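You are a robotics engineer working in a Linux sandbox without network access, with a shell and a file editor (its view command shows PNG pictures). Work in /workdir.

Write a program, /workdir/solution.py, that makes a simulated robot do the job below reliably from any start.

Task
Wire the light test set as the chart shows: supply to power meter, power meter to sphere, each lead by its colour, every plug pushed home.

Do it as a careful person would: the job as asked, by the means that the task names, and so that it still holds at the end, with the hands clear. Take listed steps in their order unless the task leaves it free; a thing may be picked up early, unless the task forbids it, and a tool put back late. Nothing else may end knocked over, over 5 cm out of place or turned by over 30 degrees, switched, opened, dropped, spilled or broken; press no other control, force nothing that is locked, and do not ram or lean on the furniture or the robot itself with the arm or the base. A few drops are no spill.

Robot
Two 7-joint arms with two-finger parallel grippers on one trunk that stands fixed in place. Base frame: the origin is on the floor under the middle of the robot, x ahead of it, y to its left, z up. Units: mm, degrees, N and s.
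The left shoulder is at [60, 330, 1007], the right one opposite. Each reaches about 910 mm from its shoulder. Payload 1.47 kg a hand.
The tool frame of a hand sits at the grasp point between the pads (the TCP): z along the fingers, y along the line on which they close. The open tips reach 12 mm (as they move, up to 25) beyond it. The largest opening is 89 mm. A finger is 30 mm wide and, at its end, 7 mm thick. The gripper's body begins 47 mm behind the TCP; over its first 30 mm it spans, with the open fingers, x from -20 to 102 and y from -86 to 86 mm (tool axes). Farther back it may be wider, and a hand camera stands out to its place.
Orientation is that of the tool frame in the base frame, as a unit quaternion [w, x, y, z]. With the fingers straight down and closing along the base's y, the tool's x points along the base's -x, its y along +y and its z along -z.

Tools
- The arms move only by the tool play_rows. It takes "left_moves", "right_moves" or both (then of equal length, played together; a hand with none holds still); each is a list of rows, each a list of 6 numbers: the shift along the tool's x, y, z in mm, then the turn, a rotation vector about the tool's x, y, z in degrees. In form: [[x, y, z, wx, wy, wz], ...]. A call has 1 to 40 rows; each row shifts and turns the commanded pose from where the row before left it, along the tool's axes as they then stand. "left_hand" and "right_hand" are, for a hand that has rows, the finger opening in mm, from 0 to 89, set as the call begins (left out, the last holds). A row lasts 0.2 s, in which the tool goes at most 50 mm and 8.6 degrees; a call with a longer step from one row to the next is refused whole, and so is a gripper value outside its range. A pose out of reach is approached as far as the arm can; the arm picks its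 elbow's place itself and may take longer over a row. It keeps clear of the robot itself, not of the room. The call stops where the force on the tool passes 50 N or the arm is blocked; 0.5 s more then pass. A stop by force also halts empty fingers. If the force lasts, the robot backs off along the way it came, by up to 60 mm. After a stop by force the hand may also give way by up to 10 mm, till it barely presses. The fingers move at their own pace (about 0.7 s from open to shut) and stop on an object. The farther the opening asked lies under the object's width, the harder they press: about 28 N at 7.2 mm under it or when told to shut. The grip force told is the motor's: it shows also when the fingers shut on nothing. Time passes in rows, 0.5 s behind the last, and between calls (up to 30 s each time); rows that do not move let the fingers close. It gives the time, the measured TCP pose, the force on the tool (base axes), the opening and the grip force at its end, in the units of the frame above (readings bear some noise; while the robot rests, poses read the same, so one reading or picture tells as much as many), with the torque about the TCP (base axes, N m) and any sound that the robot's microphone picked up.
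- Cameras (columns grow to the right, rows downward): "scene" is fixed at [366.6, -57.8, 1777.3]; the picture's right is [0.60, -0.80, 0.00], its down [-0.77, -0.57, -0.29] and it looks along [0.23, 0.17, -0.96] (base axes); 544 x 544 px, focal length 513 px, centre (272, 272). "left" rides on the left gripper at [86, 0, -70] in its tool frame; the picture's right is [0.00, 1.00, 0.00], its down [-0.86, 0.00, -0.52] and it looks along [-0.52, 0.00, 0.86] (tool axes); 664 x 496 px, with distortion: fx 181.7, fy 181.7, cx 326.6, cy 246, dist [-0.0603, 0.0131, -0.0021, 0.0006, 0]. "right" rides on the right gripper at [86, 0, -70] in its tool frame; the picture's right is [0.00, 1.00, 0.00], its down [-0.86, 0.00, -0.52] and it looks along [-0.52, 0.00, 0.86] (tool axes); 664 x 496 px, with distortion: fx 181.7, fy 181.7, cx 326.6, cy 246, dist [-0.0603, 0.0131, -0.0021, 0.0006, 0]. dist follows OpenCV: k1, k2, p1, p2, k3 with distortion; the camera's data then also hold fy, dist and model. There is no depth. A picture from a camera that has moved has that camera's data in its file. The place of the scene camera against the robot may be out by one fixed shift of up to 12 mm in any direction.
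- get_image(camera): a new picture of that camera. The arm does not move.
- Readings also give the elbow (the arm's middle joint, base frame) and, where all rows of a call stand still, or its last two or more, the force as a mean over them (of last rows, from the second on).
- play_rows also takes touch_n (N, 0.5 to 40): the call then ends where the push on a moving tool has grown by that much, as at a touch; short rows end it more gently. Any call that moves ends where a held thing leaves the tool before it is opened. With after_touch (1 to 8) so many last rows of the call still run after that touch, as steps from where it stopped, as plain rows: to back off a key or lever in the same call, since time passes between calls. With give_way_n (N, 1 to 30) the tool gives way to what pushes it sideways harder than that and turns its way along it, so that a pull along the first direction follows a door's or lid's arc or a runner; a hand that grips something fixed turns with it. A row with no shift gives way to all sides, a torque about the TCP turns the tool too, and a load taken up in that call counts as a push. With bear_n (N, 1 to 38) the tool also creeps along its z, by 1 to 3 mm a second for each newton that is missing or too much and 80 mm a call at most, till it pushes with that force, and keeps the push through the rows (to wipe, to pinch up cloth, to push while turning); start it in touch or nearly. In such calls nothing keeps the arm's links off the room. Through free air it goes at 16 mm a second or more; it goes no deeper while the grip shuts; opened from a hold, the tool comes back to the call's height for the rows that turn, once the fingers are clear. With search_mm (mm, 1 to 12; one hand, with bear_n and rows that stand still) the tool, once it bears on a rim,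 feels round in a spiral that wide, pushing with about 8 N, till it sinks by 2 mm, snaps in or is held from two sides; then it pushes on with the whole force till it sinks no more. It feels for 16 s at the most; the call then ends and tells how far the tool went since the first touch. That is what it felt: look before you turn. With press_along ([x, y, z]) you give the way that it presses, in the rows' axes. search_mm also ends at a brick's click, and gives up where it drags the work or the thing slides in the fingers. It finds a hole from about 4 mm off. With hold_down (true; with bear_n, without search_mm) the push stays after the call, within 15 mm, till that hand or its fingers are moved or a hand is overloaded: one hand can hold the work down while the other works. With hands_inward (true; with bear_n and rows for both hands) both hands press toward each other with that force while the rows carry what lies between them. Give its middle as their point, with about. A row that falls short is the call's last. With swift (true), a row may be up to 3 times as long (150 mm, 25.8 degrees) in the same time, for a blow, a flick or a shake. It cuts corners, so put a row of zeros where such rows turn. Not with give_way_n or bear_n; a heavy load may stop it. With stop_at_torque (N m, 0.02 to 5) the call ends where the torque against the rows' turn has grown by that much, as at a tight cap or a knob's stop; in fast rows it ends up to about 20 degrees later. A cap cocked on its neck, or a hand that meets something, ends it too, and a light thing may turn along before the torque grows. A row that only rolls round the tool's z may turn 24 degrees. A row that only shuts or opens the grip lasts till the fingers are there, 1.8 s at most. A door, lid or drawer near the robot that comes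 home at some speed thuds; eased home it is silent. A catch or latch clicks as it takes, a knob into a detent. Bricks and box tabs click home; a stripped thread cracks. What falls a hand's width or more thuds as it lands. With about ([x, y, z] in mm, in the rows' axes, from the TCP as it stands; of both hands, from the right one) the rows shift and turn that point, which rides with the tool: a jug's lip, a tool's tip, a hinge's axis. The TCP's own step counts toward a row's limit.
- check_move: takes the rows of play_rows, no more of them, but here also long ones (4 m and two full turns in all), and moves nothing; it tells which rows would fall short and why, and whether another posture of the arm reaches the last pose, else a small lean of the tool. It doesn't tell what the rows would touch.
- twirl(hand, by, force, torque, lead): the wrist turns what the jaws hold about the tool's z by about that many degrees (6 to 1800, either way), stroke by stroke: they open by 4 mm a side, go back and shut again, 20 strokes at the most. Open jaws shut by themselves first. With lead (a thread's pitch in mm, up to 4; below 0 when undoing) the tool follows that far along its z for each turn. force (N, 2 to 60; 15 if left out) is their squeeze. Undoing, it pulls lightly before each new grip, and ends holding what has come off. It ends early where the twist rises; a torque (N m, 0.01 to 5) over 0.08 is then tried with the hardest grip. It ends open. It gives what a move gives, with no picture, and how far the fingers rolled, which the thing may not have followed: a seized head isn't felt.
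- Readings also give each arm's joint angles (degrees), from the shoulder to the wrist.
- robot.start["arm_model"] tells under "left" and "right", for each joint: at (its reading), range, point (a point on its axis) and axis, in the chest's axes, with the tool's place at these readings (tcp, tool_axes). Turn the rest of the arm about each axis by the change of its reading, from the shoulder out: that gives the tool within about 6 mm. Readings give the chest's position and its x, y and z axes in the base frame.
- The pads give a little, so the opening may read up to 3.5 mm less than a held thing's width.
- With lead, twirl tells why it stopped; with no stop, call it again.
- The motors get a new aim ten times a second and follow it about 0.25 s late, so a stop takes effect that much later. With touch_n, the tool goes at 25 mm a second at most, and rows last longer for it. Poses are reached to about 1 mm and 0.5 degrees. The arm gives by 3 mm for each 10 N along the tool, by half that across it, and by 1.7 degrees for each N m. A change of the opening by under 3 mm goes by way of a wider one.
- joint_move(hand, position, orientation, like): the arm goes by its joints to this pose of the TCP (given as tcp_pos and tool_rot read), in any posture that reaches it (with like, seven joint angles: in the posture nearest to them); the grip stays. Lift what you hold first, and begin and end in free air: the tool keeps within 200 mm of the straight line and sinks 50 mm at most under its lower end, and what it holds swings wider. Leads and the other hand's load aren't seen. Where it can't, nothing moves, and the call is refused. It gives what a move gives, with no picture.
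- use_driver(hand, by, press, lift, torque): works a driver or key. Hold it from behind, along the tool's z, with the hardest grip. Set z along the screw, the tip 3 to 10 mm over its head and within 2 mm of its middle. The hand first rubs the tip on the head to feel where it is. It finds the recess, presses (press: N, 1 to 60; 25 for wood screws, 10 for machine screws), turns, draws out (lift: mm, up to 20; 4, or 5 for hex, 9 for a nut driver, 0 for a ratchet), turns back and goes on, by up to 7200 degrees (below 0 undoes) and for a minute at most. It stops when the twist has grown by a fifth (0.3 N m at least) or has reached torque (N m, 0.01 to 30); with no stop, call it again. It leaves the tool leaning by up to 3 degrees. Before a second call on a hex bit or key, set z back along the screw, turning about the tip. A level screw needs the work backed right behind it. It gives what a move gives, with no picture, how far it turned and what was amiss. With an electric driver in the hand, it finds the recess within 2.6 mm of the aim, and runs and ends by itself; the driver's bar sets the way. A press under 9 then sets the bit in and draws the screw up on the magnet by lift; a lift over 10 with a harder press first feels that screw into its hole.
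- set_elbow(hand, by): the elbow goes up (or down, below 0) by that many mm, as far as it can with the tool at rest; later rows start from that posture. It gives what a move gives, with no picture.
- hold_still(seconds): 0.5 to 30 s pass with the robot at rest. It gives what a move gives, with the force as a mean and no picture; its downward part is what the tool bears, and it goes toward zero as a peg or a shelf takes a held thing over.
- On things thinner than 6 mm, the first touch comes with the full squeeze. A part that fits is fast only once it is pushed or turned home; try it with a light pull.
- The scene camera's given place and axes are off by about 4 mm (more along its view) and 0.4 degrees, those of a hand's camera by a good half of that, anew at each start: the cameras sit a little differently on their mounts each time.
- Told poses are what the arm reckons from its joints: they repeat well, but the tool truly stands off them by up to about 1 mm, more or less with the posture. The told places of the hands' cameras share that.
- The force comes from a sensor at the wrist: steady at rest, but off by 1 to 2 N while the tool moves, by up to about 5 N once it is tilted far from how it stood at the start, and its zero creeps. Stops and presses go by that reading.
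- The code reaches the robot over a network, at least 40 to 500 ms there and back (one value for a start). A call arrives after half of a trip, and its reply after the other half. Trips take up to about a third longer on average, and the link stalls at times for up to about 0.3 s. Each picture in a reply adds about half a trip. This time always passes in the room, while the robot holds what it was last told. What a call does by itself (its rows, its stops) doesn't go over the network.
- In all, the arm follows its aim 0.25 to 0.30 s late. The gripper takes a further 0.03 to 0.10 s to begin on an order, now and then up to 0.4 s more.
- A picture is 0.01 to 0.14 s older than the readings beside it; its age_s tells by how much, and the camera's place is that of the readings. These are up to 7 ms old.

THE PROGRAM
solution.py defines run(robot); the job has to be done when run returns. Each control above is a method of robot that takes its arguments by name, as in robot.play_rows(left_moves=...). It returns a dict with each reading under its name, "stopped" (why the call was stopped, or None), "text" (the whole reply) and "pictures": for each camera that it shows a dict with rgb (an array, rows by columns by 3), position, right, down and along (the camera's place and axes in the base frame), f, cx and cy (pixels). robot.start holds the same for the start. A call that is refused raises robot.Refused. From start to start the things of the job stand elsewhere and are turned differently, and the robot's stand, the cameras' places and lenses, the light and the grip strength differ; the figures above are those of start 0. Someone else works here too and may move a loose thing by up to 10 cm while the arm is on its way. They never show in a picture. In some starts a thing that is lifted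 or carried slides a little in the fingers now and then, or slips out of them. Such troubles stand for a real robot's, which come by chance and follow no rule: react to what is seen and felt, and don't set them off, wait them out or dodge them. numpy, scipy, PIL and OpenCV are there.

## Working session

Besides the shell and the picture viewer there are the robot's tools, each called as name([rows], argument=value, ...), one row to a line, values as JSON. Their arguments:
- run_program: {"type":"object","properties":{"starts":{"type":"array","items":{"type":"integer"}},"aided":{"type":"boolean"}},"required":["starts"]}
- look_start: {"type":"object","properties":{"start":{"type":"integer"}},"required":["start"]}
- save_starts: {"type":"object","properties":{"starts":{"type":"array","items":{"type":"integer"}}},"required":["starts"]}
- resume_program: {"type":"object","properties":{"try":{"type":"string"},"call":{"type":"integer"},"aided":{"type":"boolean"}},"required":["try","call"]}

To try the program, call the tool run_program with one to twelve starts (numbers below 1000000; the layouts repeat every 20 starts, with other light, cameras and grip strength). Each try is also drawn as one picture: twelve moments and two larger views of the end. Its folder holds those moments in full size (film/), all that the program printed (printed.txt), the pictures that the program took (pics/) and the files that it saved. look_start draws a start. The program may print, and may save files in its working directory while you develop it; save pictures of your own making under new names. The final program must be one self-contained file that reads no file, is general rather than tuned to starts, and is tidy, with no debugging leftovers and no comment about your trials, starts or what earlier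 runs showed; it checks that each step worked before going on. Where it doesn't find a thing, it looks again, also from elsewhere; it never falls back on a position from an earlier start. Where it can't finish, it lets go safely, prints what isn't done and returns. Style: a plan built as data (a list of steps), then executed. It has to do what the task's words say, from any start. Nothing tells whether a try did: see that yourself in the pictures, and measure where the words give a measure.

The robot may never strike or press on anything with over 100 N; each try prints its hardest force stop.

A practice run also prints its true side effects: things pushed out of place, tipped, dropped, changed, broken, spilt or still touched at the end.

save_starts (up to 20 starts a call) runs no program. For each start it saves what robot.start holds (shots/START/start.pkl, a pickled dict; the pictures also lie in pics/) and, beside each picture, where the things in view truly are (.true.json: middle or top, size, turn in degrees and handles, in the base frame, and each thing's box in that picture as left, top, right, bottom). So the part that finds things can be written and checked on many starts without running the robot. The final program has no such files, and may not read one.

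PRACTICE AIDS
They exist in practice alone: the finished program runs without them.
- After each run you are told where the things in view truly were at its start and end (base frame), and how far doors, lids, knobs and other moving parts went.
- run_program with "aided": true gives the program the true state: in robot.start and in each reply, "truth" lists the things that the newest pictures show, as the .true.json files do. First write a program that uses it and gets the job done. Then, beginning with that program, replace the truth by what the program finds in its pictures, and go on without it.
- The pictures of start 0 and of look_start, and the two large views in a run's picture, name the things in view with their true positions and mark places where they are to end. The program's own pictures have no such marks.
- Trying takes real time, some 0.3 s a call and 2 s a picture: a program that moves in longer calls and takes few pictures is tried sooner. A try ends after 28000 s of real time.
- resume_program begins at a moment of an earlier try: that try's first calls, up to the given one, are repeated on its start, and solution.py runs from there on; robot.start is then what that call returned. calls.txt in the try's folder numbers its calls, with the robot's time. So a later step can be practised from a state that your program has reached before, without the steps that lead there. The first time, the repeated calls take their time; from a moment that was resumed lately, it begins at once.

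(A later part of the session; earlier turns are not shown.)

run_program(starts=[1232,47753,580094,2015,736656,90317,163278,444439,8618,270005,61136,352])

```text
start 1232: the program ran to its end; ended at 539 s after 243 calls; force stops 0; side effects: none; picture: runs/036_start1232/film.png
truly, at the start (base frame, mm): red lead middle [318.0, 297.0, 742.0]; red plug middle [419.0, 369.0, 747.0], turned -79.0 degrees; red plug middle [439.0, 271.0, 747.0], turned -79.0 degrees; black lead middle [374.0, 84.0, 742.0]; black plug middle [467.0, 166.0, 747.0], turned -72.0 degrees; black plug middle [497.0, 71.0, 747.0], turned -75.0 degrees; yellow lead middle [361.0, 8.0, 744.0]; yellow plug middle [484.0, 9.0, 747.0], turned -115.0 degrees; yellow plug middle [445.0, -84.0, 747.0], turned -115.0 degrees; blue lead middle [299.0, -171.0, 742.0]; blue plug middle [422.0, -152.0, 747.0], turned -105.0 degrees; blue plug middle [396.0, -249.0, 747.0], turned -105.0 degrees
truly, at the end (base frame, mm): red lead middle [444.0, 226.0, 760.0]; red plug middle [552.0, 310.0, 780.0], turned -90.0 degrees; red plug middle [552.0, 145.0, 780.0], turned -90.0 degrees; black lead middle [444.0, 168.0, 760.0]; black plug middle [552.0, 250.0, 780.0], turned -90.0 degrees; black plug middle [552.0, 90.0, 780.0], turned -90.0 degrees; yellow lead middle [452.0, -99.0, 759.0]; yellow plug middle [552.0, 10.0, 780.0], turned -90.0 degrees; yellow plug middle [552.0, -210.0, 780.0], turned -90.0 degrees; blue lead middle [441.0, -105.0, 760.0]; blue plug middle [552.0, -45.0, 780.0], turned -90.0 degrees; blue plug middle [552.0, -150.0, 780.0], turned -90.0 degrees
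All four leads are wired as the chart shows.

start 47753: the program ran to its end; ended at 513 s after 242 calls; force stops 0; side effects: none; picture: runs/036_start47753/film.png
truly, at the start (base frame, mm): red lead middle [464.0, 206.0, 742.0]; red plug middle [586.0, 233.0, 747.0], turned -102.0 degrees; red plug middle [566.0, 135.0, 747.0], turned -102.0 degrees; black lead middle [479.0, 11.0, 742.0]; black plug middle [596.0, 55.0, 747.0], turned -93.0 degrees; black plug middle [590.0, -45.0, 747.0], turned -93.0 degrees; yellow lead middle [442.0, -27.0, 743.0]; yellow plug middle [561.0, 6.0, 747.0], turned -98.0 degrees; yellow plug middle [548.0, -93.0, 747.0], turned -98.0 degrees; blue lead middle [488.0, -311.0, 742.0]; blue plug middle [595.0, -248.0, 747.0], turned -83.0 degrees; blue plug middle [607.0, -347.0, 747.0], turned -83.0 degrees
truly, at the end (base frame, mm): red lead middle [544.0, 126.0, 759.0]; red plug middle [652.0, 210.0, 780.0], turned -90.0 degrees; red plug middle [652.0, 45.0, 780.0], turned -90.0 degrees; black lead middle [544.0, 64.0, 760.0]; black plug middle [652.0, 150.0, 780.0], turned -90.0 degrees; black plug middle [652.0, -10.0, 780.0], turned -90.0 degrees; yellow lead middle [550.0, -199.0, 763.0]; yellow plug middle [652.0, -90.0, 780.0], turned -90.0 degrees; yellow plug middle [652.0, -310.0, 780.0], turned -91.0 degrees; blue lead middle [545.0, -211.0, 761.0]; blue plug middle [652.0, -145.0, 780.0], turned -90.0 degrees; blue plug middle [652.0, -250.0, 780.0], turned -90.0 degrees
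All four leads are wired as the chart shows.

start 580094: the program ran to its end; ended at 575 s after 263 calls; force stops 0; side effects: none; picture: runs/036_start580094/film.png
truly, at the start (base frame, mm): red lead middle [473.0, 96.0, 742.0]; red plug middle [561.0, 184.0, 747.0], turned -69.0 degrees; red plug middle [597.0, 90.0, 747.0], turned -69.0 degrees; black lead middle [423.0, -39.0, 742.0]; black plug middle [535.0, 14.0, 747.0], turned -88.0 degrees; black plug middle [538.0, -86.0, 747.0], turned -88.0 degrees; yellow lead middle [473.0, -250.0, 744.0]; yellow plug middle [543.0, -148.0, 747.0], turned -58.0 degrees; yellow plug middle [597.0, -233.0, 747.0], turned -58.0 degrees; blue lead middle [477.0, -330.0, 742.0]; blue plug middle [599.0, -353.0, 747.0], turned -125.0 degrees; blue plug middle [542.0, -436.0, 747.0], turned -125.0 degrees
truly, at the end (base frame, mm): red lead middle [544.0, 79.0, 760.0]; red plug middle [652.0, 160.0, 780.0], turned -90.0 degrees; red plug middle [652.0, -5.0, 780.0], turned -90.0 degrees; black lead middle [543.0, 21.0, 760.0]; black plug middle [652.0, 100.0, 780.0], turned -90.0 degrees; black plug middle [652.0, -60.0, 780.0], turned -90.0 degrees; yellow lead middle [552.0, -249.0, 759.0]; yellow plug middle [652.0, -140.0, 780.0], turned -90.0 degrees; yellow plug middle [652.0, -360.0, 780.0], turned -90.0 degrees; blue lead middle [541.0, -252.0, 760.0]; blue plug middle [652.0, -195.0, 780.0], turned -90.0 degrees; blue plug middle [652.0, -300.0, 780.0], turned -90.0 degrees
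All four leads are wired as the chart shows.

start 2015: the program ran to its end; ended at 489 s after 229 calls; force stops 0; side effects: none; picture: runs/036_start2015/film.png
truly, at the start (base frame, mm): red lead middle [394.0, 224.0, 742.0]; red plug middle [501.0, 289.0, 747.0], turned -83.0 degrees; red plug middle [513.0, 189.0, 747.0], turned -83.0 degrees; black lead middle [416.0, 85.0, 742.0]; black plug middle [538.0, 63.0, 747.0], turned -124.0 degrees; black plug middle [483.0, -20.0, 747.0], turned -124.0 degrees; yellow lead middle [444.0, -119.0, 742.0]; yellow plug middle [567.0, -96.0, 747.0], turned -104.0 degrees; yellow plug middle [543.0, -194.0, 747.0], turned -104.0 degrees; blue lead middle [405.0, -347.0, 742.0]; blue plug middle [496.0, -262.0, 747.0], turned -71.0 degrees; blue plug middle [529.0, -357.0, 747.0], turned -71.0 degrees
truly, at the end (base frame, mm): red lead middle [494.0, 126.0, 761.0]; red plug middle [602.0, 210.0, 780.0], turned -90.0 degrees; red plug middle [602.0, 45.0, 780.0], turned -90.0 degrees; black lead middle [494.0, 68.0, 760.0]; black plug middle [602.0, 150.0, 780.0], turned -90.0 degrees; black plug middle [602.0, -10.0, 780.0], turned -90.0 degrees; yellow lead middle [501.0, -200.0, 762.0]; yellow plug middle [602.0, -90.0, 780.0], turned -90.0 degrees; yellow plug middle [602.0, -310.0, 780.0], turned -90.0 degrees; blue lead middle [490.0, -199.0, 759.0]; blue plug middle [602.0, -145.0, 780.0], turned -90.0 degrees; blue plug middle [602.0, -250.0, 780.0], turned -90.0 degrees
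All four leads are wired as the chart shows.

start 736656: the program ran to its end; ended at 531 s after 241 calls; force stops 0; side effects: none; picture: runs/036_start736656/film.png
truly, at the start (base frame, mm): red lead middle [488.0, 290.0, 742.0]; red plug middle [603.0, 334.0, 747.0], turned -92.0 degrees; red plug middle [599.0, 262.0, 747.0], turned -76.0 degrees; black lead middle [536.0, 180.0, 742.0]; black plug middle [661.0, 182.0, 747.0], turned -113.0 degrees; black plug middle [621.0, 91.0, 747.0], turned -113.0 degrees; yellow lead middle [480.0, 45.0, 742.0]; yellow plug middle [603.0, 28.0, 747.0], turned -122.0 degrees; yellow plug middle [550.0, -57.0, 747.0], turned -122.0 degrees; blue lead middle [490.0, -248.0, 742.0]; blue plug middle [587.0, -171.0, 747.0], turned -75.0 degrees; blue plug middle [613.0, -268.0, 747.0], turned -75.0 degrees
truly, at the end (base frame, mm): red lead middle [594.0, 229.0, 760.0]; red plug middle [702.0, 310.0, 780.0], turned -90.0 degrees; red plug middle [702.0, 145.0, 780.0], turned -90.0 degrees; black lead middle [594.0, 167.0, 760.0]; black plug middle [702.0, 250.0, 780.0], turned -90.0 degrees; black plug middle [702.0, 90.0, 780.0], turned -90.0 degrees; yellow lead middle [600.0, -99.0, 763.0]; yellow plug middle [702.0, 10.0, 780.0], turned -90.0 degrees; yellow plug middle [702.0, -210.0, 780.0], turned -91.0 degrees; blue lead middle [592.0, -107.0, 758.0]; blue plug middle [702.0, -45.0, 780.0], turned -90.0 degrees; blue plug middle [702.0, -150.0, 780.0], turned -90.0 degrees
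All four leads are wired as the chart shows.

start 90317: the program ran to its end; ended at 444 s after 224 calls; force stops 0; side effects: none; picture: runs/036_start90317/film.png
truly, at the start (base frame, mm): red lead middle [369.0, 192.0, 742.0]; red plug middle [487.0, 227.0, 747.0], turned -98.0 degrees; red plug middle [476.0, 127.0, 747.0], turned -98.0 degrees; black lead middle [471.0, 109.0, 742.0]; black plug middle [595.0, 97.0, 747.0], turned -119.0 degrees; black plug middle [546.0, 10.0, 747.0], turned -119.0 degrees; yellow lead middle [434.0, -143.0, 743.0]; yellow plug middle [554.0, -111.0, 747.0], turned -99.0 degrees; yellow plug middle [538.0, -210.0, 747.0], turned -98.0 degrees; blue lead middle [421.0, -240.0, 743.0]; blue plug middle [543.0, -255.0, 747.0], turned -124.0 degrees; blue plug middle [493.0, -344.0, 747.0], turned -121.0 degrees
truly, at the end (base frame, mm): red lead middle [544.0, 128.0, 760.0]; red plug middle [652.0, 210.0, 780.0], turned -90.0 degrees; red plug middle [652.0, 45.0, 780.0], turned -90.0 degrees; black lead middle [544.0, 67.0, 760.0]; black plug middle [652.0, 150.0, 780.0], turned -90.0 degrees; black plug middle [652.0, -10.0, 780.0], turned -90.0 degrees; yellow lead middle [550.0, -198.0, 764.0]; yellow plug middle [652.0, -90.0, 780.0], turned -90.0 degrees; yellow plug middle [652.0, -310.0, 780.0], turned -90.0 degrees; blue lead middle [541.0, -192.0, 759.0]; blue plug middle [652.0, -145.0, 780.0], turned -90.0 degrees; blue plug middle [652.0, -250.0, 780.0], turned -90.0 degrees
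All four leads are wired as the chart shows.

start 163278: the program ran to its end; ended at 556 s after 283 calls; force stops 0; side effects: none; picture: runs/036_start163278/film.png
truly, at the start (base frame, mm): red lead middle [506.0, 162.0, 742.0]; red plug middle [620.0, 213.0, 747.0], turned -90.0 degrees; red plug middle [620.0, 113.0, 747.0], turned -90.0 degrees; black lead middle [447.0, 62.0, 744.0]; black plug middle [572.0, 57.0, 747.0], turned -116.0 degrees; black plug middle [525.0, -35.0, 747.0], turned -117.0 degrees; yellow lead middle [483.0, -47.0, 742.0]; yellow plug middle [605.0, -56.0, 747.0], turned -119.0 degrees; yellow plug middle [560.0, -145.0, 747.0], turned -119.0 degrees; blue lead middle [398.0, -273.0, 742.0]; blue plug middle [522.0, -272.0, 747.0], turned -114.0 degrees; blue plug middle [482.0, -364.0, 747.0], turned -114.0 degrees
truly, at the end (base frame, mm): red lead middle [544.0, 78.0, 760.0]; red plug middle [652.0, 160.0, 780.0], turned -90.0 degrees; red plug middle [652.0, -5.0, 780.0], turned -90.0 degrees; black lead middle [544.0, 18.0, 760.0]; black plug middle [652.0, 100.0, 780.0], turned -90.0 degrees; black plug middle [652.0, -60.0, 780.0], turned -90.0 degrees; yellow lead middle [552.0, -250.0, 759.0]; yellow plug middle [652.0, -140.0, 780.0], turned -90.0 degrees; yellow plug middle [652.0, -360.0, 780.0], turned -90.0 degrees; blue lead middle [540.0, -244.0, 760.0]; blue plug middle [652.0, -195.0, 780.0], turned -90.0 degrees; blue plug middle [652.0, -300.0, 780.0], turned -90.0 degrees
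All four leads are wired as the chart shows.

start 444439: the program ran to its end; ended at 543 s after 244 calls; force stops 0; side effects: none; picture: runs/036_start444439/film.png
truly, at the start (base frame, mm): red lead middle [321.0, 150.0, 742.0]; red plug middle [403.0, 244.0, 747.0], turned -64.0 degrees; red plug middle [445.0, 153.0, 747.0], turned -66.0 degrees; black lead middle [419.0, 145.0, 743.0]; black plug middle [543.0, 165.0, 747.0], turned -103.0 degrees; black plug middle [517.0, 69.0, 747.0], turned -106.0 degrees; yellow lead middle [383.0, -43.0, 742.0]; yellow plug middle [496.0, 7.0, 747.0], turned -90.0 degrees; yellow plug middle [496.0, -93.0, 747.0], turned -90.0 degrees; blue lead middle [392.0, -272.0, 742.0]; blue plug middle [483.0, -187.0, 747.0], turned -71.0 degrees; blue plug middle [515.0, -281.0, 747.0], turned -71.0 degrees
truly, at the end (base frame, mm): red lead middle [494.0, 223.0, 760.0]; red plug middle [602.0, 310.0, 780.0], turned -90.0 degrees; red plug middle [602.0, 145.0, 780.0], turned -90.0 degrees; black lead middle [493.0, 171.0, 761.0]; black plug middle [602.0, 250.0, 780.0], turned -90.0 degrees; black plug middle [602.0, 90.0, 780.0], turned -90.0 degrees; yellow lead middle [501.0, -99.0, 762.0]; yellow plug middle [602.0, 10.0, 780.0], turned -90.0 degrees; yellow plug middle [602.0, -210.0, 780.0], turned -91.0 degrees; blue lead middle [491.0, -101.0, 759.0]; blue plug middle [602.0, -45.0, 780.0], turned -90.0 degrees; blue plug middle [602.0, -150.0, 780.0], turned -90.0 degrees
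All four leads are wired as the chart shows.

start 8618: the program ran to its end; ended at 597 s after 285 calls; force stops 0; side effects: none; picture: runs/036_start8618/film.png
truly, at the start (base frame, mm): red lead middle [506.0, 162.0, 742.0]; red plug middle [620.0, 213.0, 747.0], turned -90.0 degrees; red plug middle [620.0, 113.0, 747.0], turned -90.0 degrees; black lead middle [447.0, 62.0, 744.0]; black plug middle [572.0, 57.0, 747.0], turned -116.0 degrees; black plug middle [525.0, -35.0, 747.0], turned -117.0 degrees; yellow lead middle [483.0, -47.0, 742.0]; yellow plug middle [605.0, -56.0, 747.0], turned -119.0 degrees; yellow plug middle [560.0, -145.0, 747.0], turned -119.0 degrees; blue lead middle [398.0, -273.0, 742.0]; blue plug middle [522.0, -272.0, 747.0], turned -114.0 degrees; blue plug middle [482.0, -364.0, 747.0], turned -114.0 degrees
truly, at the end (base frame, mm): red lead middle [544.0, 79.0, 760.0]; red plug middle [652.0, 160.0, 780.0], turned -90.0 degrees; red plug middle [652.0, -5.0, 780.0], turned -90.0 degrees; black lead middle [544.0, 18.0, 760.0]; black plug middle [652.0, 100.0, 780.0], turned -90.0 degrees; black plug middle [652.0, -60.0, 780.0], turned -90.0 degrees; yellow lead middle [552.0, -250.0, 759.0]; yellow plug middle [652.0, -140.0, 780.0], turned -90.0 degrees; yellow plug middle [652.0, -360.0, 780.0], turned -90.0 degrees; blue lead middle [540.0, -244.0, 760.0]; blue plug middle [652.0, -195.0, 780.0], turned -90.0 degrees; blue plug middle [652.0, -300.0, 780.0], turned -90.0 degrees
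All four leads are wired as the chart shows.

start 270005: the program ran to its end; ended at 627 s after 292 calls; force stops 0; side effects: none; picture: runs/036_start270005/film.png
truly, at the start (base frame, mm): red lead middle [401.0, 114.0, 742.0]; red plug middle [511.0, 172.0, 747.0], turned -86.0 degrees; red plug middle [518.0, 72.0, 747.0], turned -86.0 degrees; black lead middle [364.0, -49.0, 743.0]; black plug middle [470.0, 15.0, 747.0], turned -82.0 degrees; black plug middle [483.0, -84.0, 747.0], turned -82.0 degrees; yellow lead middle [397.0, -115.0, 742.0]; yellow plug middle [520.0, -133.0, 747.0], turned -122.0 degrees; yellow plug middle [467.0, -218.0, 747.0], turned -122.0 degrees; blue lead middle [405.0, -377.0, 742.0]; blue plug middle [514.0, -316.0, 747.0], turned -85.0 degrees; blue plug middle [523.0, -416.0, 747.0], turned -85.0 degrees
truly, at the end (base frame, mm): red lead middle [494.0, 79.0, 760.0]; red plug middle [602.0, 160.0, 780.0], turned -90.0 degrees; red plug middle [602.0, -5.0, 780.0], turned -90.0 degrees; black lead middle [493.0, 22.0, 760.0]; black plug middle [602.0, 100.0, 780.0], turned -90.0 degrees; black plug middle [602.0, -60.0, 780.0], turned -91.0 degrees; yellow lead middle [501.0, -251.0, 762.0]; yellow plug middle [602.0, -140.0, 780.0], turned -90.0 degrees; yellow plug middle [602.0, -360.0, 780.0], turned -90.0 degrees; blue lead middle [491.0, -253.0, 759.0]; blue plug middle [602.0, -195.0, 780.0], turned -90.0 degrees; blue plug middle [602.0, -300.0, 780.0], turned -90.0 degrees
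All four leads are wired as the chart shows.

start 61136: the program ran to its end; ended at 587 s after 272 calls; force stops 0; side effects: none; picture: runs/036_start61136/film.png
truly, at the start (base frame, mm): red lead middle [488.0, 290.0, 742.0]; red plug middle [603.0, 334.0, 747.0], turned -92.0 degrees; red plug middle [599.0, 262.0, 747.0], turned -76.0 degrees; black lead middle [536.0, 180.0, 742.0]; black plug middle [661.0, 182.0, 747.0], turned -113.0 degrees; black plug middle [621.0, 91.0, 747.0], turned -113.0 degrees; yellow lead middle [480.0, 45.0, 742.0]; yellow plug middle [603.0, 28.0, 747.0], turned -122.0 degrees; yellow plug middle [550.0, -57.0, 747.0], turned -122.0 degrees; blue lead middle [490.0, -248.0, 742.0]; blue plug middle [587.0, -171.0, 747.0], turned -75.0 degrees; blue plug middle [613.0, -268.0, 747.0], turned -75.0 degrees
truly, at the end (base frame, mm): red lead middle [594.0, 228.0, 760.0]; red plug middle [702.0, 310.0, 780.0], turned -90.0 degrees; red plug middle [702.0, 145.0, 780.0], turned -90.0 degrees; black lead middle [594.0, 167.0, 760.0]; black plug middle [702.0, 250.0, 780.0], turned -90.0 degrees; black plug middle [702.0, 90.0, 780.0], turned -90.0 degrees; yellow lead middle [601.0, -100.0, 763.0]; yellow plug middle [702.0, 10.0, 780.0], turned -89.0 degrees; yellow plug middle [702.0, -210.0, 780.0], turned -90.0 degrees; blue lead middle [593.0, -114.0, 758.0]; blue plug middle [702.0, -45.0, 780.0], turned -90.0 degrees; blue plug middle [702.0, -150.0, 780.0], turned -89.0 degrees
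All four leads are wired as the chart shows.

start 352: the program ran to its end; ended at 522 s after 246 calls; force stops 0; side effects: none; picture: runs/036_start352/film.png
truly, at the start (base frame, mm): red lead middle [318.0, 297.0, 742.0]; red plug middle [419.0, 369.0, 747.0], turned -79.0 degrees; red plug middle [439.0, 271.0, 747.0], turned -79.0 degrees; black lead middle [374.0, 84.0, 742.0]; black plug middle [467.0, 166.0, 747.0], turned -72.0 degrees; black plug middle [497.0, 71.0, 747.0], turned -75.0 degrees; yellow lead middle [361.0, 8.0, 744.0]; yellow plug middle [484.0, 9.0, 747.0], turned -115.0 degrees; yellow plug middle [445.0, -84.0, 747.0], turned -115.0 degrees; blue lead middle [299.0, -171.0, 742.0]; blue plug middle [422.0, -152.0, 747.0], turned -105.0 degrees; blue plug middle [396.0, -249.0, 747.0], turned -105.0 degrees
truly, at the end (base frame, mm): red lead middle [444.0, 226.0, 760.0]; red plug middle [552.0, 310.0, 780.0], turned -90.0 degrees; red plug middle [552.0, 145.0, 780.0], turned -90.0 degrees; black lead middle [444.0, 168.0, 760.0]; black plug middle [552.0, 250.0, 780.0], turned -90.0 degrees; black plug middle [552.0, 90.0, 780.0], turned -90.0 degrees; yellow lead middle [452.0, -99.0, 759.0]; yellow plug middle [552.0, 10.0, 780.0], turned -90.0 degrees; yellow plug middle [552.0, -210.0, 780.0], turned -90.0 degrees; blue lead middle [441.0, -105.0, 760.0]; blue plug middle [552.0, -45.0, 780.0], turned -89.0 degrees; blue plug middle [552.0, -150.0, 780.0], turned -90.0 degrees
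All four leads are wired as the chart shows.
```

```bash
cp /workdir/solution.py /workdir/dev/final_candidate_2.py; cat /workdir/runs/036_*/printed.txt | sort | uniq -c
```

```text
     12 All four leads are wired as the chart shows.
```

run_program(starts=[300000,410321,52942,871163,6604,193785,745206,28867,660448,304129,957710,14391])

```text
start 300000: the program ran to its end; ended at 537 s after 233 calls; force stops 0; side effects: none; picture: runs/037_start300000/film.png
truly, at the start (base frame, mm): red lead middle [397.0, 124.0, 739.0]; red plug middle [491.0, 204.0, 747.0], turned -73.0 degrees; red plug middle [519.0, 109.0, 747.0], turned -73.0 degrees; black lead middle [509.0, 59.0, 745.0]; black plug middle [600.0, 137.0, 747.0], turned -71.0 degrees; black plug middle [632.0, 42.0, 747.0], turned -71.0 degrees; yellow lead middle [502.0, -46.0, 742.0]; yellow plug middle [620.0, -8.0, 747.0], turned -96.0 degrees; yellow plug middle [610.0, -107.0, 747.0], turned -96.0 degrees; blue lead middle [445.0, -261.0, 742.0]; blue plug middle [554.0, -201.0, 747.0], turned -85.0 degrees; blue plug middle [563.0, -301.0, 747.0], turned -85.0 degrees
truly, at the end (base frame, mm): red lead middle [596.0, 189.0, 760.0]; red plug middle [702.0, 260.0, 780.0], turned -90.0 degrees; red plug middle [702.0, 95.0, 780.0], turned -90.0 degrees; black lead middle [595.0, 124.0, 760.0]; black plug middle [702.0, 200.0, 780.0], turned -90.0 degrees; black plug middle [702.0, 40.0, 780.0], turned -90.0 degrees; yellow lead middle [601.0, -149.0, 759.0]; yellow plug middle [702.0, -40.0, 780.0], turned -90.0 degrees; yellow plug middle [702.0, -260.0, 780.0], turned -90.0 degrees; blue lead middle [591.0, -156.0, 759.0]; blue plug middle [702.0, -95.0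, 780.0], turned -89.0 degrees; blue plug middle [702.0, -200.0, 780.0], turned -90.0 degrees
All four leads are wired as the chart shows.

start 410321: the program ran to its end; ended at 515 s after 230 calls; force stops 0; side effects: none; picture: runs/037_start410321/film.png
truly, at the start (base frame, mm): red lead middle [449.0, 257.0, 742.0]; red plug middle [572.0, 277.0, 747.0], turned -105.0 degrees; red plug middle [546.0, 180.0, 747.0], turned -105.0 degrees; black lead middle [429.0, -39.0, 743.0]; black plug middle [556.0, -39.0, 747.0], turned -112.0 degrees; black plug middle [513.0, -128.0, 747.0], turned -114.0 degrees; yellow lead middle [482.0, -97.0, 742.0]; yellow plug middle [605.0, -112.0, 747.0], turned -121.0 degrees; yellow plug middle [554.0, -198.0, 747.0], turned -121.0 degrees; blue lead middle [449.0, -289.0, 742.0]; blue plug middle [565.0, -243.0, 747.0], turned -92.0 degrees; blue plug middle [561.0, -343.0, 747.0], turned -92.0 degrees
truly, at the end (base frame, mm): red lead middle [544.0, 126.0, 760.0]; red plug middle [652.0, 210.0, 780.0], turned -90.0 degrees; red plug middle [652.0, 45.0, 780.0], turned -90.0 degrees; black lead middle [543.0, 72.0, 760.0]; black plug middle [652.0, 150.0, 780.0], turned -90.0 degrees; black plug middle [652.0, -10.0, 780.0], turned -90.0 degrees; yellow lead middle [551.0, -199.0, 760.0]; yellow plug middle [652.0, -90.0, 780.0], turned -90.0 degrees; yellow plug middle [652.0, -310.0, 780.0], turned -90.0 degrees; blue lead middle [541.0, -191.0, 759.0]; blue plug middle [652.0, -145.0, 780.0], turned -90.0 degrees; blue plug middle [652.0, -250.0, 780.0], turned -90.0 degrees
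All four leads are wired as the chart shows.

start 52942: the program ran to its end; ended at 615 s after 266 calls; force stops 0; side effects: none; picture: runs/037_start52942/film.png
truly, at the start (base frame, mm): red lead middle [420.0, 31.0, 742.0]; red plug middle [544.0, 39.0, 747.0], turned -110.0 degrees; red plug middle [508.0, -58.0, 747.0], turned -108.0 degrees; black lead middle [480.0, -58.0, 743.0]; black plug middle [600.0, -28.0, 747.0], turned -100.0 degrees; black plug middle [584.0, -127.0, 747.0], turned -100.0 degrees; yellow lead middle [481.0, -184.0, 742.0]; yellow plug middle [605.0, -185.0, 747.0], turned -114.0 degrees; yellow plug middle [564.0, -277.0, 747.0], turned -114.0 degrees; blue lead middle [457.0, -462.0, 742.0]; blue plug middle [544.0, -373.0, 747.0], turned -68.0 degrees; blue plug middle [581.0, -466.0, 747.0], turned -68.0 degrees
truly, at the end (base frame, mm): red lead middle [544.0, 30.0, 760.0]; red plug middle [652.0, 110.0, 780.0], turned -90.0 degrees; red plug middle [652.0, -55.0, 780.0], turned -90.0 degrees; black lead middle [543.0, -31.0, 760.0]; black plug middle [652.0, 50.0, 780.0], turned -90.0 degrees; black plug middle [652.0, -110.0, 780.0], turned -90.0 degrees; yellow lead middle [551.0, -300.0, 762.0]; yellow plug middle [652.0, -190.0, 780.0], turned -90.0 degrees; yellow plug middle [652.0, -410.0, 780.0], turned -90.0 degrees; blue lead middle [540.0, -299.0, 759.0]; blue plug middle [652.0, -245.0, 780.0], turned -90.0 degrees; blue plug middle [652.0, -350.0, 780.0], turned -90.0 degrees
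All four leads are wired as the chart shows.

start 871163: the program ran to its end; ended at 618 s after 275 calls; force stops 0; side effects: none; picture: runs/037_start871163/film.png
truly, at the start (base frame, mm): red lead middle [470.0, 212.0, 742.0]; red plug middle [592.0, 240.0, 747.0], turned -101.0 degrees; red plug middle [573.0, 142.0, 747.0], turned -101.0 degrees; black lead middle [425.0, 37.0, 742.0]; black plug middle [532.0, 100.0, 747.0], turned -83.0 degrees; black plug middle [544.0, 1.0, 747.0], turned -83.0 degrees; yellow lead middle [462.0, -188.0, 742.0]; yellow plug middle [566.0, -119.0, 747.0], turned -80.0 degrees; yellow plug middle [583.0, -218.0, 747.0], turned -80.0 degrees; blue lead middle [448.0, -341.0, 742.0]; blue plug middle [560.0, -286.0, 747.0], turned -88.0 degrees; blue plug middle [564.0, -386.0, 747.0], turned -88.0 degrees
truly, at the end (base frame, mm): red lead middle [544.0, 127.0, 761.0]; red plug middle [652.0, 210.0, 780.0], turned -90.0 degrees; red plug middle [652.0, 45.0, 780.0], turned -90.0 degrees; black lead middle [544.0, 75.0, 760.0]; black plug middle [652.0, 150.0, 780.0], turned -90.0 degrees; black plug middle [652.0, -10.0, 780.0], turned -90.0 degrees; yellow lead middle [551.0, -199.0, 761.0]; yellow plug middle [652.0, -90.0, 780.0], turned -90.0 degrees; yellow plug middle [652.0, -310.0, 780.0], turned -90.0 degrees; blue lead middle [542.0, -198.0, 759.0]; blue plug middle [652.0, -145.0, 780.0], turned -90.0 degrees; blue plug middle [652.0, -250.0, 780.0], turned -90.0 degrees
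All four leads are wired as the chart shows.

start 6604: the program ran to its end; ended at 485 s after 219 calls; force stops 0; side effects: none; picture: runs/037_start6604/film.png
truly, at the start (base frame, mm): red lead middle [541.0, 271.0, 742.0]; red plug middle [648.0, 335.0, 747.0], turned -83.0 degrees; red plug middle [660.0, 236.0, 747.0], turned -83.0 degrees; black lead middle [507.0, 25.0, 742.0]; black plug middle [599.0, 109.0, 747.0], turned -71.0 degrees; black plug middle [631.0, 15.0, 747.0], turned -71.0 degrees; yellow lead middle [532.0, -130.0, 742.0]; yellow plug middle [626.0, -48.0, 747.0], turned -72.0 degrees; yellow plug middle [656.0, -144.0, 747.0], turned -72.0 degrees; blue lead middle [458.0, -292.0, 742.0]; blue plug middle [551.0, -210.0, 747.0], turned -73.0 degrees; blue plug middle [581.0, -305.0, 747.0], turned -73.0 degrees
truly, at the end (base frame, mm): red lead middle [594.0, 176.0, 761.0]; red plug middle [702.0, 260.0, 780.0], turned -90.0 degrees; red plug middle [702.0, 95.0, 780.0], turned -90.0 degrees; black lead middle [594.0, 118.0, 759.0]; black plug middle [702.0, 200.0, 780.0], turned -90.0 degrees; black plug middle [702.0, 40.0, 780.0], turned -90.0 degrees; yellow lead middle [601.0, -150.0, 761.0]; yellow plug middle [702.0, -40.0, 780.0], turned -90.0 degrees; yellow plug middle [702.0, -260.0, 780.0], turned -90.0 degrees; blue lead middle [591.0, -152.0, 759.0]; blue plug middle [702.0, -95.0, 780.0], turned -90.0 degrees; blue plug middle [702.0, -200.0, 780.0], turned -90.0 degrees
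All four leads are wired as the chart shows.

start 193785: the program ran to its end; ended at 632 s after 295 calls; force stops 0; side effects: none; picture: runs/037_start193785/film.png
truly, at the start (base frame, mm): red lead middle [401.0, 114.0, 742.0]; red plug middle [511.0, 172.0, 747.0], turned -86.0 degrees; red plug middle [518.0, 72.0, 747.0], turned -86.0 degrees; black lead middle [364.0, -49.0, 743.0]; black plug middle [470.0, 15.0, 747.0], turned -82.0 degrees; black plug middle [483.0, -84.0, 747.0], turned -82.0 degrees; yellow lead middle [397.0, -115.0, 742.0]; yellow plug middle [520.0, -133.0, 747.0], turned -122.0 degrees; yellow plug middle [467.0, -218.0, 747.0], turned -122.0 degrees; blue lead middle [405.0, -377.0, 742.0]; blue plug middle [514.0, -316.0, 747.0], turned -85.0 degrees; blue plug middle [523.0, -416.0, 747.0], turned -85.0 degrees
truly, at the end (base frame, mm): red lead middle [494.0, 79.0, 760.0]; red plug middle [602.0, 160.0, 780.0], turned -90.0 degrees; red plug middle [602.0, -5.0, 780.0], turned -90.0 degrees; black lead middle [493.0, 21.0, 760.0]; black plug middle [602.0, 100.0, 780.0], turned -90.0 degrees; black plug middle [602.0, -60.0, 780.0], turned -90.0 degrees; yellow lead middle [501.0, -250.0, 762.0]; yellow plug middle [602.0, -140.0, 780.0], turned -90.0 degrees; yellow plug middle [602.0, -360.0, 780.0], turned -90.0 degrees; blue lead middle [491.0, -253.0, 759.0]; blue plug middle [602.0, -195.0, 780.0], turned -90.0 degrees; blue plug middle [602.0, -300.0, 780.0], turned -90.0 degrees
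All four leads are wired as the chart shows.

start 745206: the program ran to its end; ended at 478 s after 217 calls; force stops 0; side effects: none; picture: runs/037_start745206/film.png
truly, at the start (base frame, mm): red lead middle [478.0, 78.0, 744.0]; red plug middle [554.0, 175.0, 747.0], turned -60.0 degrees; red plug middle [603.0, 90.0, 747.0], turned -67.0 degrees; black lead middle [518.0, 8.0, 742.0]; black plug middle [642.0, 19.0, 747.0], turned -108.0 degrees; black plug middle [608.0, -78.0, 747.0], turned -110.0 degrees; yellow lead middle [517.0, -173.0, 742.0]; yellow plug middle [630.0, -121.0, 747.0], turned -89.0 degrees; yellow plug middle [631.0, -220.0, 747.0], turned -89.0 degrees; blue lead middle [534.0, -395.0, 742.0]; blue plug middle [624.0, -309.0, 747.0], turned -70.0 degrees; blue plug middle [658.0, -403.0, 747.0], turned -70.0 degrees
truly, at the end (base frame, mm): red lead middle [594.0, 77.0, 760.0]; red plug middle [702.0, 160.0, 780.0], turned -90.0 degrees; red plug middle [702.0, -5.0, 780.0], turned -90.0 degrees; black lead middle [594.0, 27.0, 759.0]; black plug middle [702.0, 100.0, 780.0], turned -90.0 degrees; black plug middle [702.0, -60.0, 780.0], turned -90.0 degrees; yellow lead middle [601.0, -249.0, 760.0]; yellow plug middle [702.0, -140.0, 780.0], turned -90.0 degrees; yellow plug middle [702.0, -360.0, 780.0], turned -90.0 degrees; blue lead middle [591.0, -243.0, 759.0]; blue plug middle [702.0, -195.0, 780.0], turned -90.0 degrees; blue plug middle [702.0, -300.0, 780.0], turned -90.0 degrees
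All four leads are wired as the chart shows.

start 28867: the program ran to its end; ended at 483 s after 246 calls; force stops 0; side effects: none; picture: runs/037_start28867/film.png
truly, at the start (base frame, mm): red lead middle [399.0, 157.0, 742.0]; red plug middle [521.0, 182.0, 747.0], turned -102.0 degrees; red plug middle [500.0, 85.0, 747.0], turned -102.0 degrees; black lead middle [490.0, -127.0, 743.0]; black plug middle [607.0, -84.0, 747.0], turned -93.0 degrees; black plug middle [601.0, -184.0, 747.0], turned -94.0 degrees; yellow lead middle [438.0, -190.0, 743.0]; yellow plug middle [552.0, -134.0, 747.0], turned -86.0 degrees; yellow plug middle [550.0, -235.0, 747.0], turned -87.0 degrees; blue lead middle [410.0, -283.0, 743.0]; blue plug middle [529.0, -305.0, 747.0], turned -124.0 degrees; blue plug middle [480.0, -389.0, 747.0], turned -124.0 degrees
truly, at the end (base frame, mm): red lead middle [544.0, 75.0, 760.0]; red plug middle [652.0, 160.0, 780.0], turned -90.0 degrees; red plug middle [652.0, -5.0, 780.0], turned -90.0 degrees; black lead middle [543.0, 21.0, 760.0]; black plug middle [652.0, 100.0, 780.0], turned -90.0 degrees; black plug middle [652.0, -60.0, 780.0], turned -91.0 degrees; yellow lead middle [552.0, -250.0, 759.0]; yellow plug middle [652.0, -140.0, 780.0], turned -90.0 degrees; yellow plug middle [652.0, -360.0, 780.0], turned -90.0 degrees; blue lead middle [541.0, -244.0, 760.0]; blue plug middle [652.0, -195.0, 780.0], turned -90.0 degrees; blue plug middle [652.0, -300.0, 780.0], turned -90.0 degrees
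All four leads are wired as the chart shows.

start 660448: the program ran to its end; ended at 427 s after 222 calls; force stops 0; side effects: none; picture: runs/037_start660448/film.png
truly, at the start (base frame, mm): red lead middle [436.0, 287.0, 742.0]; red plug middle [550.0, 329.0, 747.0], turned -91.0 degrees; red plug middle [548.0, 231.0, 747.0], turned -98.0 degrees; black lead middle [417.0, 174.0, 742.0]; black plug middle [542.0, 182.0, 747.0], turned -103.0 degrees; black plug middle [507.0, 89.0, 747.0], turned -111.0 degrees; yellow lead middle [413.0, -61.0, 743.0]; yellow plug middle [509.0, 20.0, 747.0], turned -75.0 degrees; yellow plug middle [536.0, -77.0, 747.0], turned -73.0 degrees; blue lead middle [383.0, -149.0, 743.0]; blue plug middle [518.0, -162.0, 747.0], turned -108.0 degrees; blue plug middle [454.0, -231.0, 747.0], turned -112.0 degrees
truly, at the end (base frame, mm): red lead middle [494.0, 227.0, 760.0]; red plug middle [602.0, 310.0, 780.0], turned -90.0 degrees; red plug middle [602.0, 145.0, 780.0], turned -90.0 degrees; black lead middle [494.0, 167.0, 760.0]; black plug middle [602.0, 250.0, 780.0], turned -90.0 degrees; black plug middle [602.0, 90.0, 780.0], turned -90.0 degrees; yellow lead middle [500.0, -100.0, 763.0]; yellow plug middle [602.0, 10.0, 780.0], turned -90.0 degrees; yellow plug middle [602.0, -210.0, 780.0], turned -90.0 degrees; blue lead middle [495.0, -110.0, 762.0]; blue plug middle [602.0, -45.0, 780.0], turned -90.0 degrees; blue plug middle [602.0, -150.0, 780.0], turned -90.0 degrees
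All four leads are wired as the chart shows.

start 304129: the program ran to its end; ended at 446 s after 246 calls; force stops 0; side effects: none; picture: runs/037_start304129/film.png
truly, at the start (base frame, mm): red lead middle [310.0, 292.0, 742.0]; red plug middle [415.0, 360.0, 747.0], turned -81.0 degrees; red plug middle [431.0, 262.0, 747.0], turned -81.0 degrees; black lead middle [393.0, 84.0, 742.0]; black plug middle [498.0, 150.0, 747.0], turned -82.0 degrees; black plug middle [513.0, 51.0, 747.0], turned -82.0 degrees; yellow lead middle [382.0, -71.0, 742.0]; yellow plug middle [479.0, 7.0, 747.0], turned -75.0 degrees; yellow plug middle [505.0, -90.0, 747.0], turned -75.0 degrees; blue lead middle [283.0, -91.0, 743.0]; blue plug middle [404.0, -59.0, 747.0], turned -96.0 degrees; blue plug middle [388.0, -154.0, 747.0], turned -98.0 degrees
truly, at the end (base frame, mm): red lead middle [444.0, 226.0, 760.0]; red plug middle [552.0, 310.0, 780.0], turned -90.0 degrees; red plug middle [552.0, 145.0, 780.0], turned -90.0 degrees; black lead middle [443.0, 171.0, 761.0]; black plug middle [552.0, 250.0, 780.0], turned -90.0 degrees; black plug middle [552.0, 90.0, 780.0], turned -90.0 degrees; yellow lead middle [451.0, -99.0, 762.0]; yellow plug middle [552.0, 10.0, 780.0], turned -90.0 degrees; yellow plug middle [552.0, -210.0, 780.0], turned -91.0 degrees; blue lead middle [441.0, -101.0, 759.0]; blue plug middle [552.0, -45.0, 780.0], turned -90.0 degrees; blue plug middle [552.0, -150.0, 780.0], turned -90.0 degrees
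All four leads are wired as the chart shows.

start 957710: the program ran to its end; ended at 520 s after 242 calls; force stops 0; side effects: none; picture: runs/037_start957710/film.png
truly, at the start (base frame, mm): red lead middle [434.0, 130.0, 742.0]; red plug middle [544.0, 189.0, 747.0], turned -86.0 degrees; red plug middle [551.0, 90.0, 747.0], turned -86.0 degrees; black lead middle [381.0, -51.0, 742.0]; black plug middle [493.0, 2.0, 747.0], turned -88.0 degrees; black plug middle [496.0, -98.0, 747.0], turned -88.0 degrees; yellow lead middle [420.0, -230.0, 743.0]; yellow plug middle [513.0, -153.0, 747.0], turned -71.0 degrees; yellow plug middle [546.0, -247.0, 747.0], turned -71.0 degrees; blue lead middle [317.0, -212.0, 741.0]; blue plug middle [441.0, -202.0, 747.0], turned -109.0 degrees; blue plug middle [409.0, -296.0, 747.0], turned -109.0 degrees
truly, at the end (base frame, mm): red lead middle [494.0, 79.0, 760.0]; red plug middle [602.0, 160.0, 780.0], turned -90.0 degrees; red plug middle [602.0, -5.0, 780.0], turned -90.0 degrees; black lead middle [493.0, 21.0, 760.0]; black plug middle [602.0, 100.0, 780.0], turned -90.0 degrees; black plug middle [602.0, -60.0, 780.0], turned -90.0 degrees; yellow lead middle [502.0, -246.0, 761.0]; yellow plug middle [602.0, -140.0, 780.0], turned -90.0 degrees; yellow plug middle [602.0, -360.0, 780.0], turned -90.0 degrees; blue lead middle [492.0, -262.0, 760.0]; blue plug middle [602.0, -195.0, 780.0], turned -90.0 degrees; blue plug middle [602.0, -300.0, 780.0], turned -90.0 degrees
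All four leads are wired as the chart shows.

start 14391: the program ran to its end; ended at 436 s after 220 calls; force stops 0; side effects: none; picture: runs/037_start14391/film.png
truly, at the start (base frame, mm): red lead middle [494.0, 280.0, 742.0]; red plug middle [612.0, 319.0, 747.0], turned -96.0 degrees; red plug middle [602.0, 219.0, 747.0], turned -96.0 degrees; black lead middle [534.0, 38.0, 742.0]; black plug middle [606.0, 139.0, 747.0], turned -59.0 degrees; black plug middle [657.0, 54.0, 747.0], turned -59.0 degrees; yellow lead middle [496.0, -89.0, 742.0]; yellow plug middle [615.0, -52.0, 747.0], turned -97.0 degrees; yellow plug middle [603.0, -152.0, 747.0], turned -97.0 degrees; blue lead middle [530.0, -248.0, 742.0]; blue plug middle [652.0, -224.0, 747.0], turned -103.0 degrees; blue plug middle [630.0, -321.0, 747.0], turned -103.0 degrees
truly, at the end (base frame, mm): red lead middle [594.0, 178.0, 760.0]; red plug middle [702.0, 260.0, 780.0], turned -90.0 degrees; red plug middle [702.0, 95.0, 780.0], turned -90.0 degrees; black lead middle [594.0, 117.0, 760.0]; black plug middle [702.0, 200.0, 780.0], turned -90.0 degrees; black plug middle [702.0, 40.0, 780.0], turned -90.0 degrees; yellow lead middle [601.0, -149.0, 760.0]; yellow plug middle [702.0, -40.0, 780.0], turned -90.0 degrees; yellow plug middle [702.0, -260.0, 780.0], turned -90.0 degrees; blue lead middle [591.0, -141.0, 759.0]; blue plug middle [702.0, -95.0, 780.0], turned -90.0 degrees; blue plug middle [702.0, -200.0, 780.0], turned -90.0 degrees
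All four leads are wired as the chart shows.
```

```bash
cd /workdir; cmp solution.py dev/final_candidate_2.py && cmp solution.py runs/037_start14391/solution.py && echo same; cat runs/036_*/printed.txt runs/037_*/printed.txt | sort | uniq -c; ls runs/037_start14391/pics | tail -4; cat dev/t_y.py
```

```text
same
     24 All four leads are wired as the chart shows.
251_right.json
251_right.png
256_left.json
256_left.png
import glob,sys,cv2,numpy as np,os
from geo import save,grid
r=sys.argv[1]; a,b=int(sys.argv[2]),int(sys.argv[3]); 
ims=[]
for f in sorted(glob.glob(f'/workdir/runs/{r}/pics/*.png')):
    n=int(os.path.basename(f)[:3])
    if a<=n<=b:
        im=np.ascontiguousarray(cv2.imread(f)[0:300,127:527,::-1]); im=cv2.resize(im,None,fx=.75,fy=.75)
        cv2.putText(im,os.path.basename(f)[:-4],(3,13),0,0.45,(255,255,0),1); ims.append(im)
save('/workdir/dev/m1.png',grid(ims,5)); print(len(ims))
```

View /workdir/runs/037_start14391/film.png

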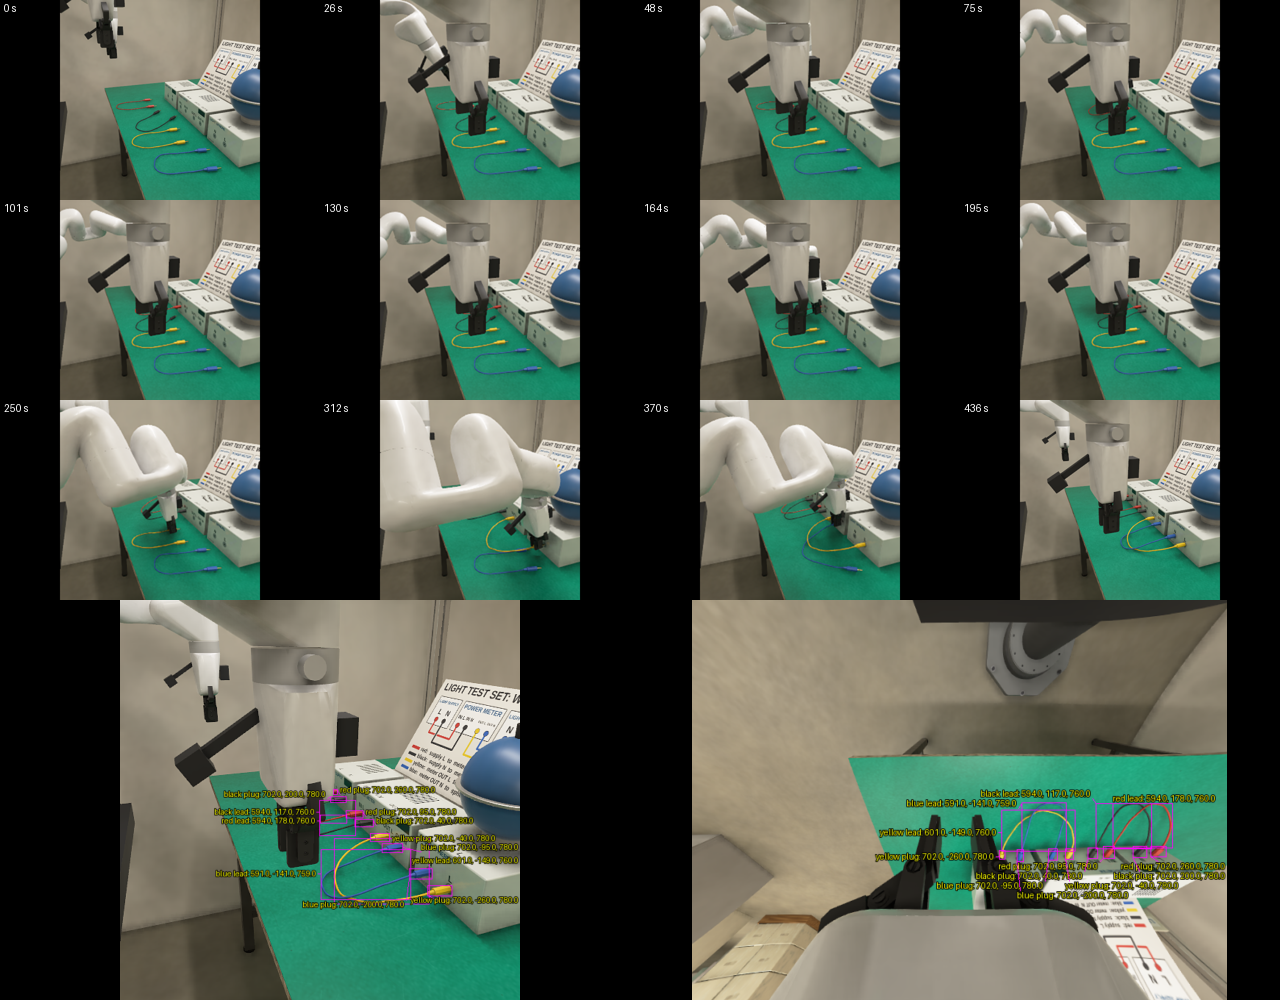

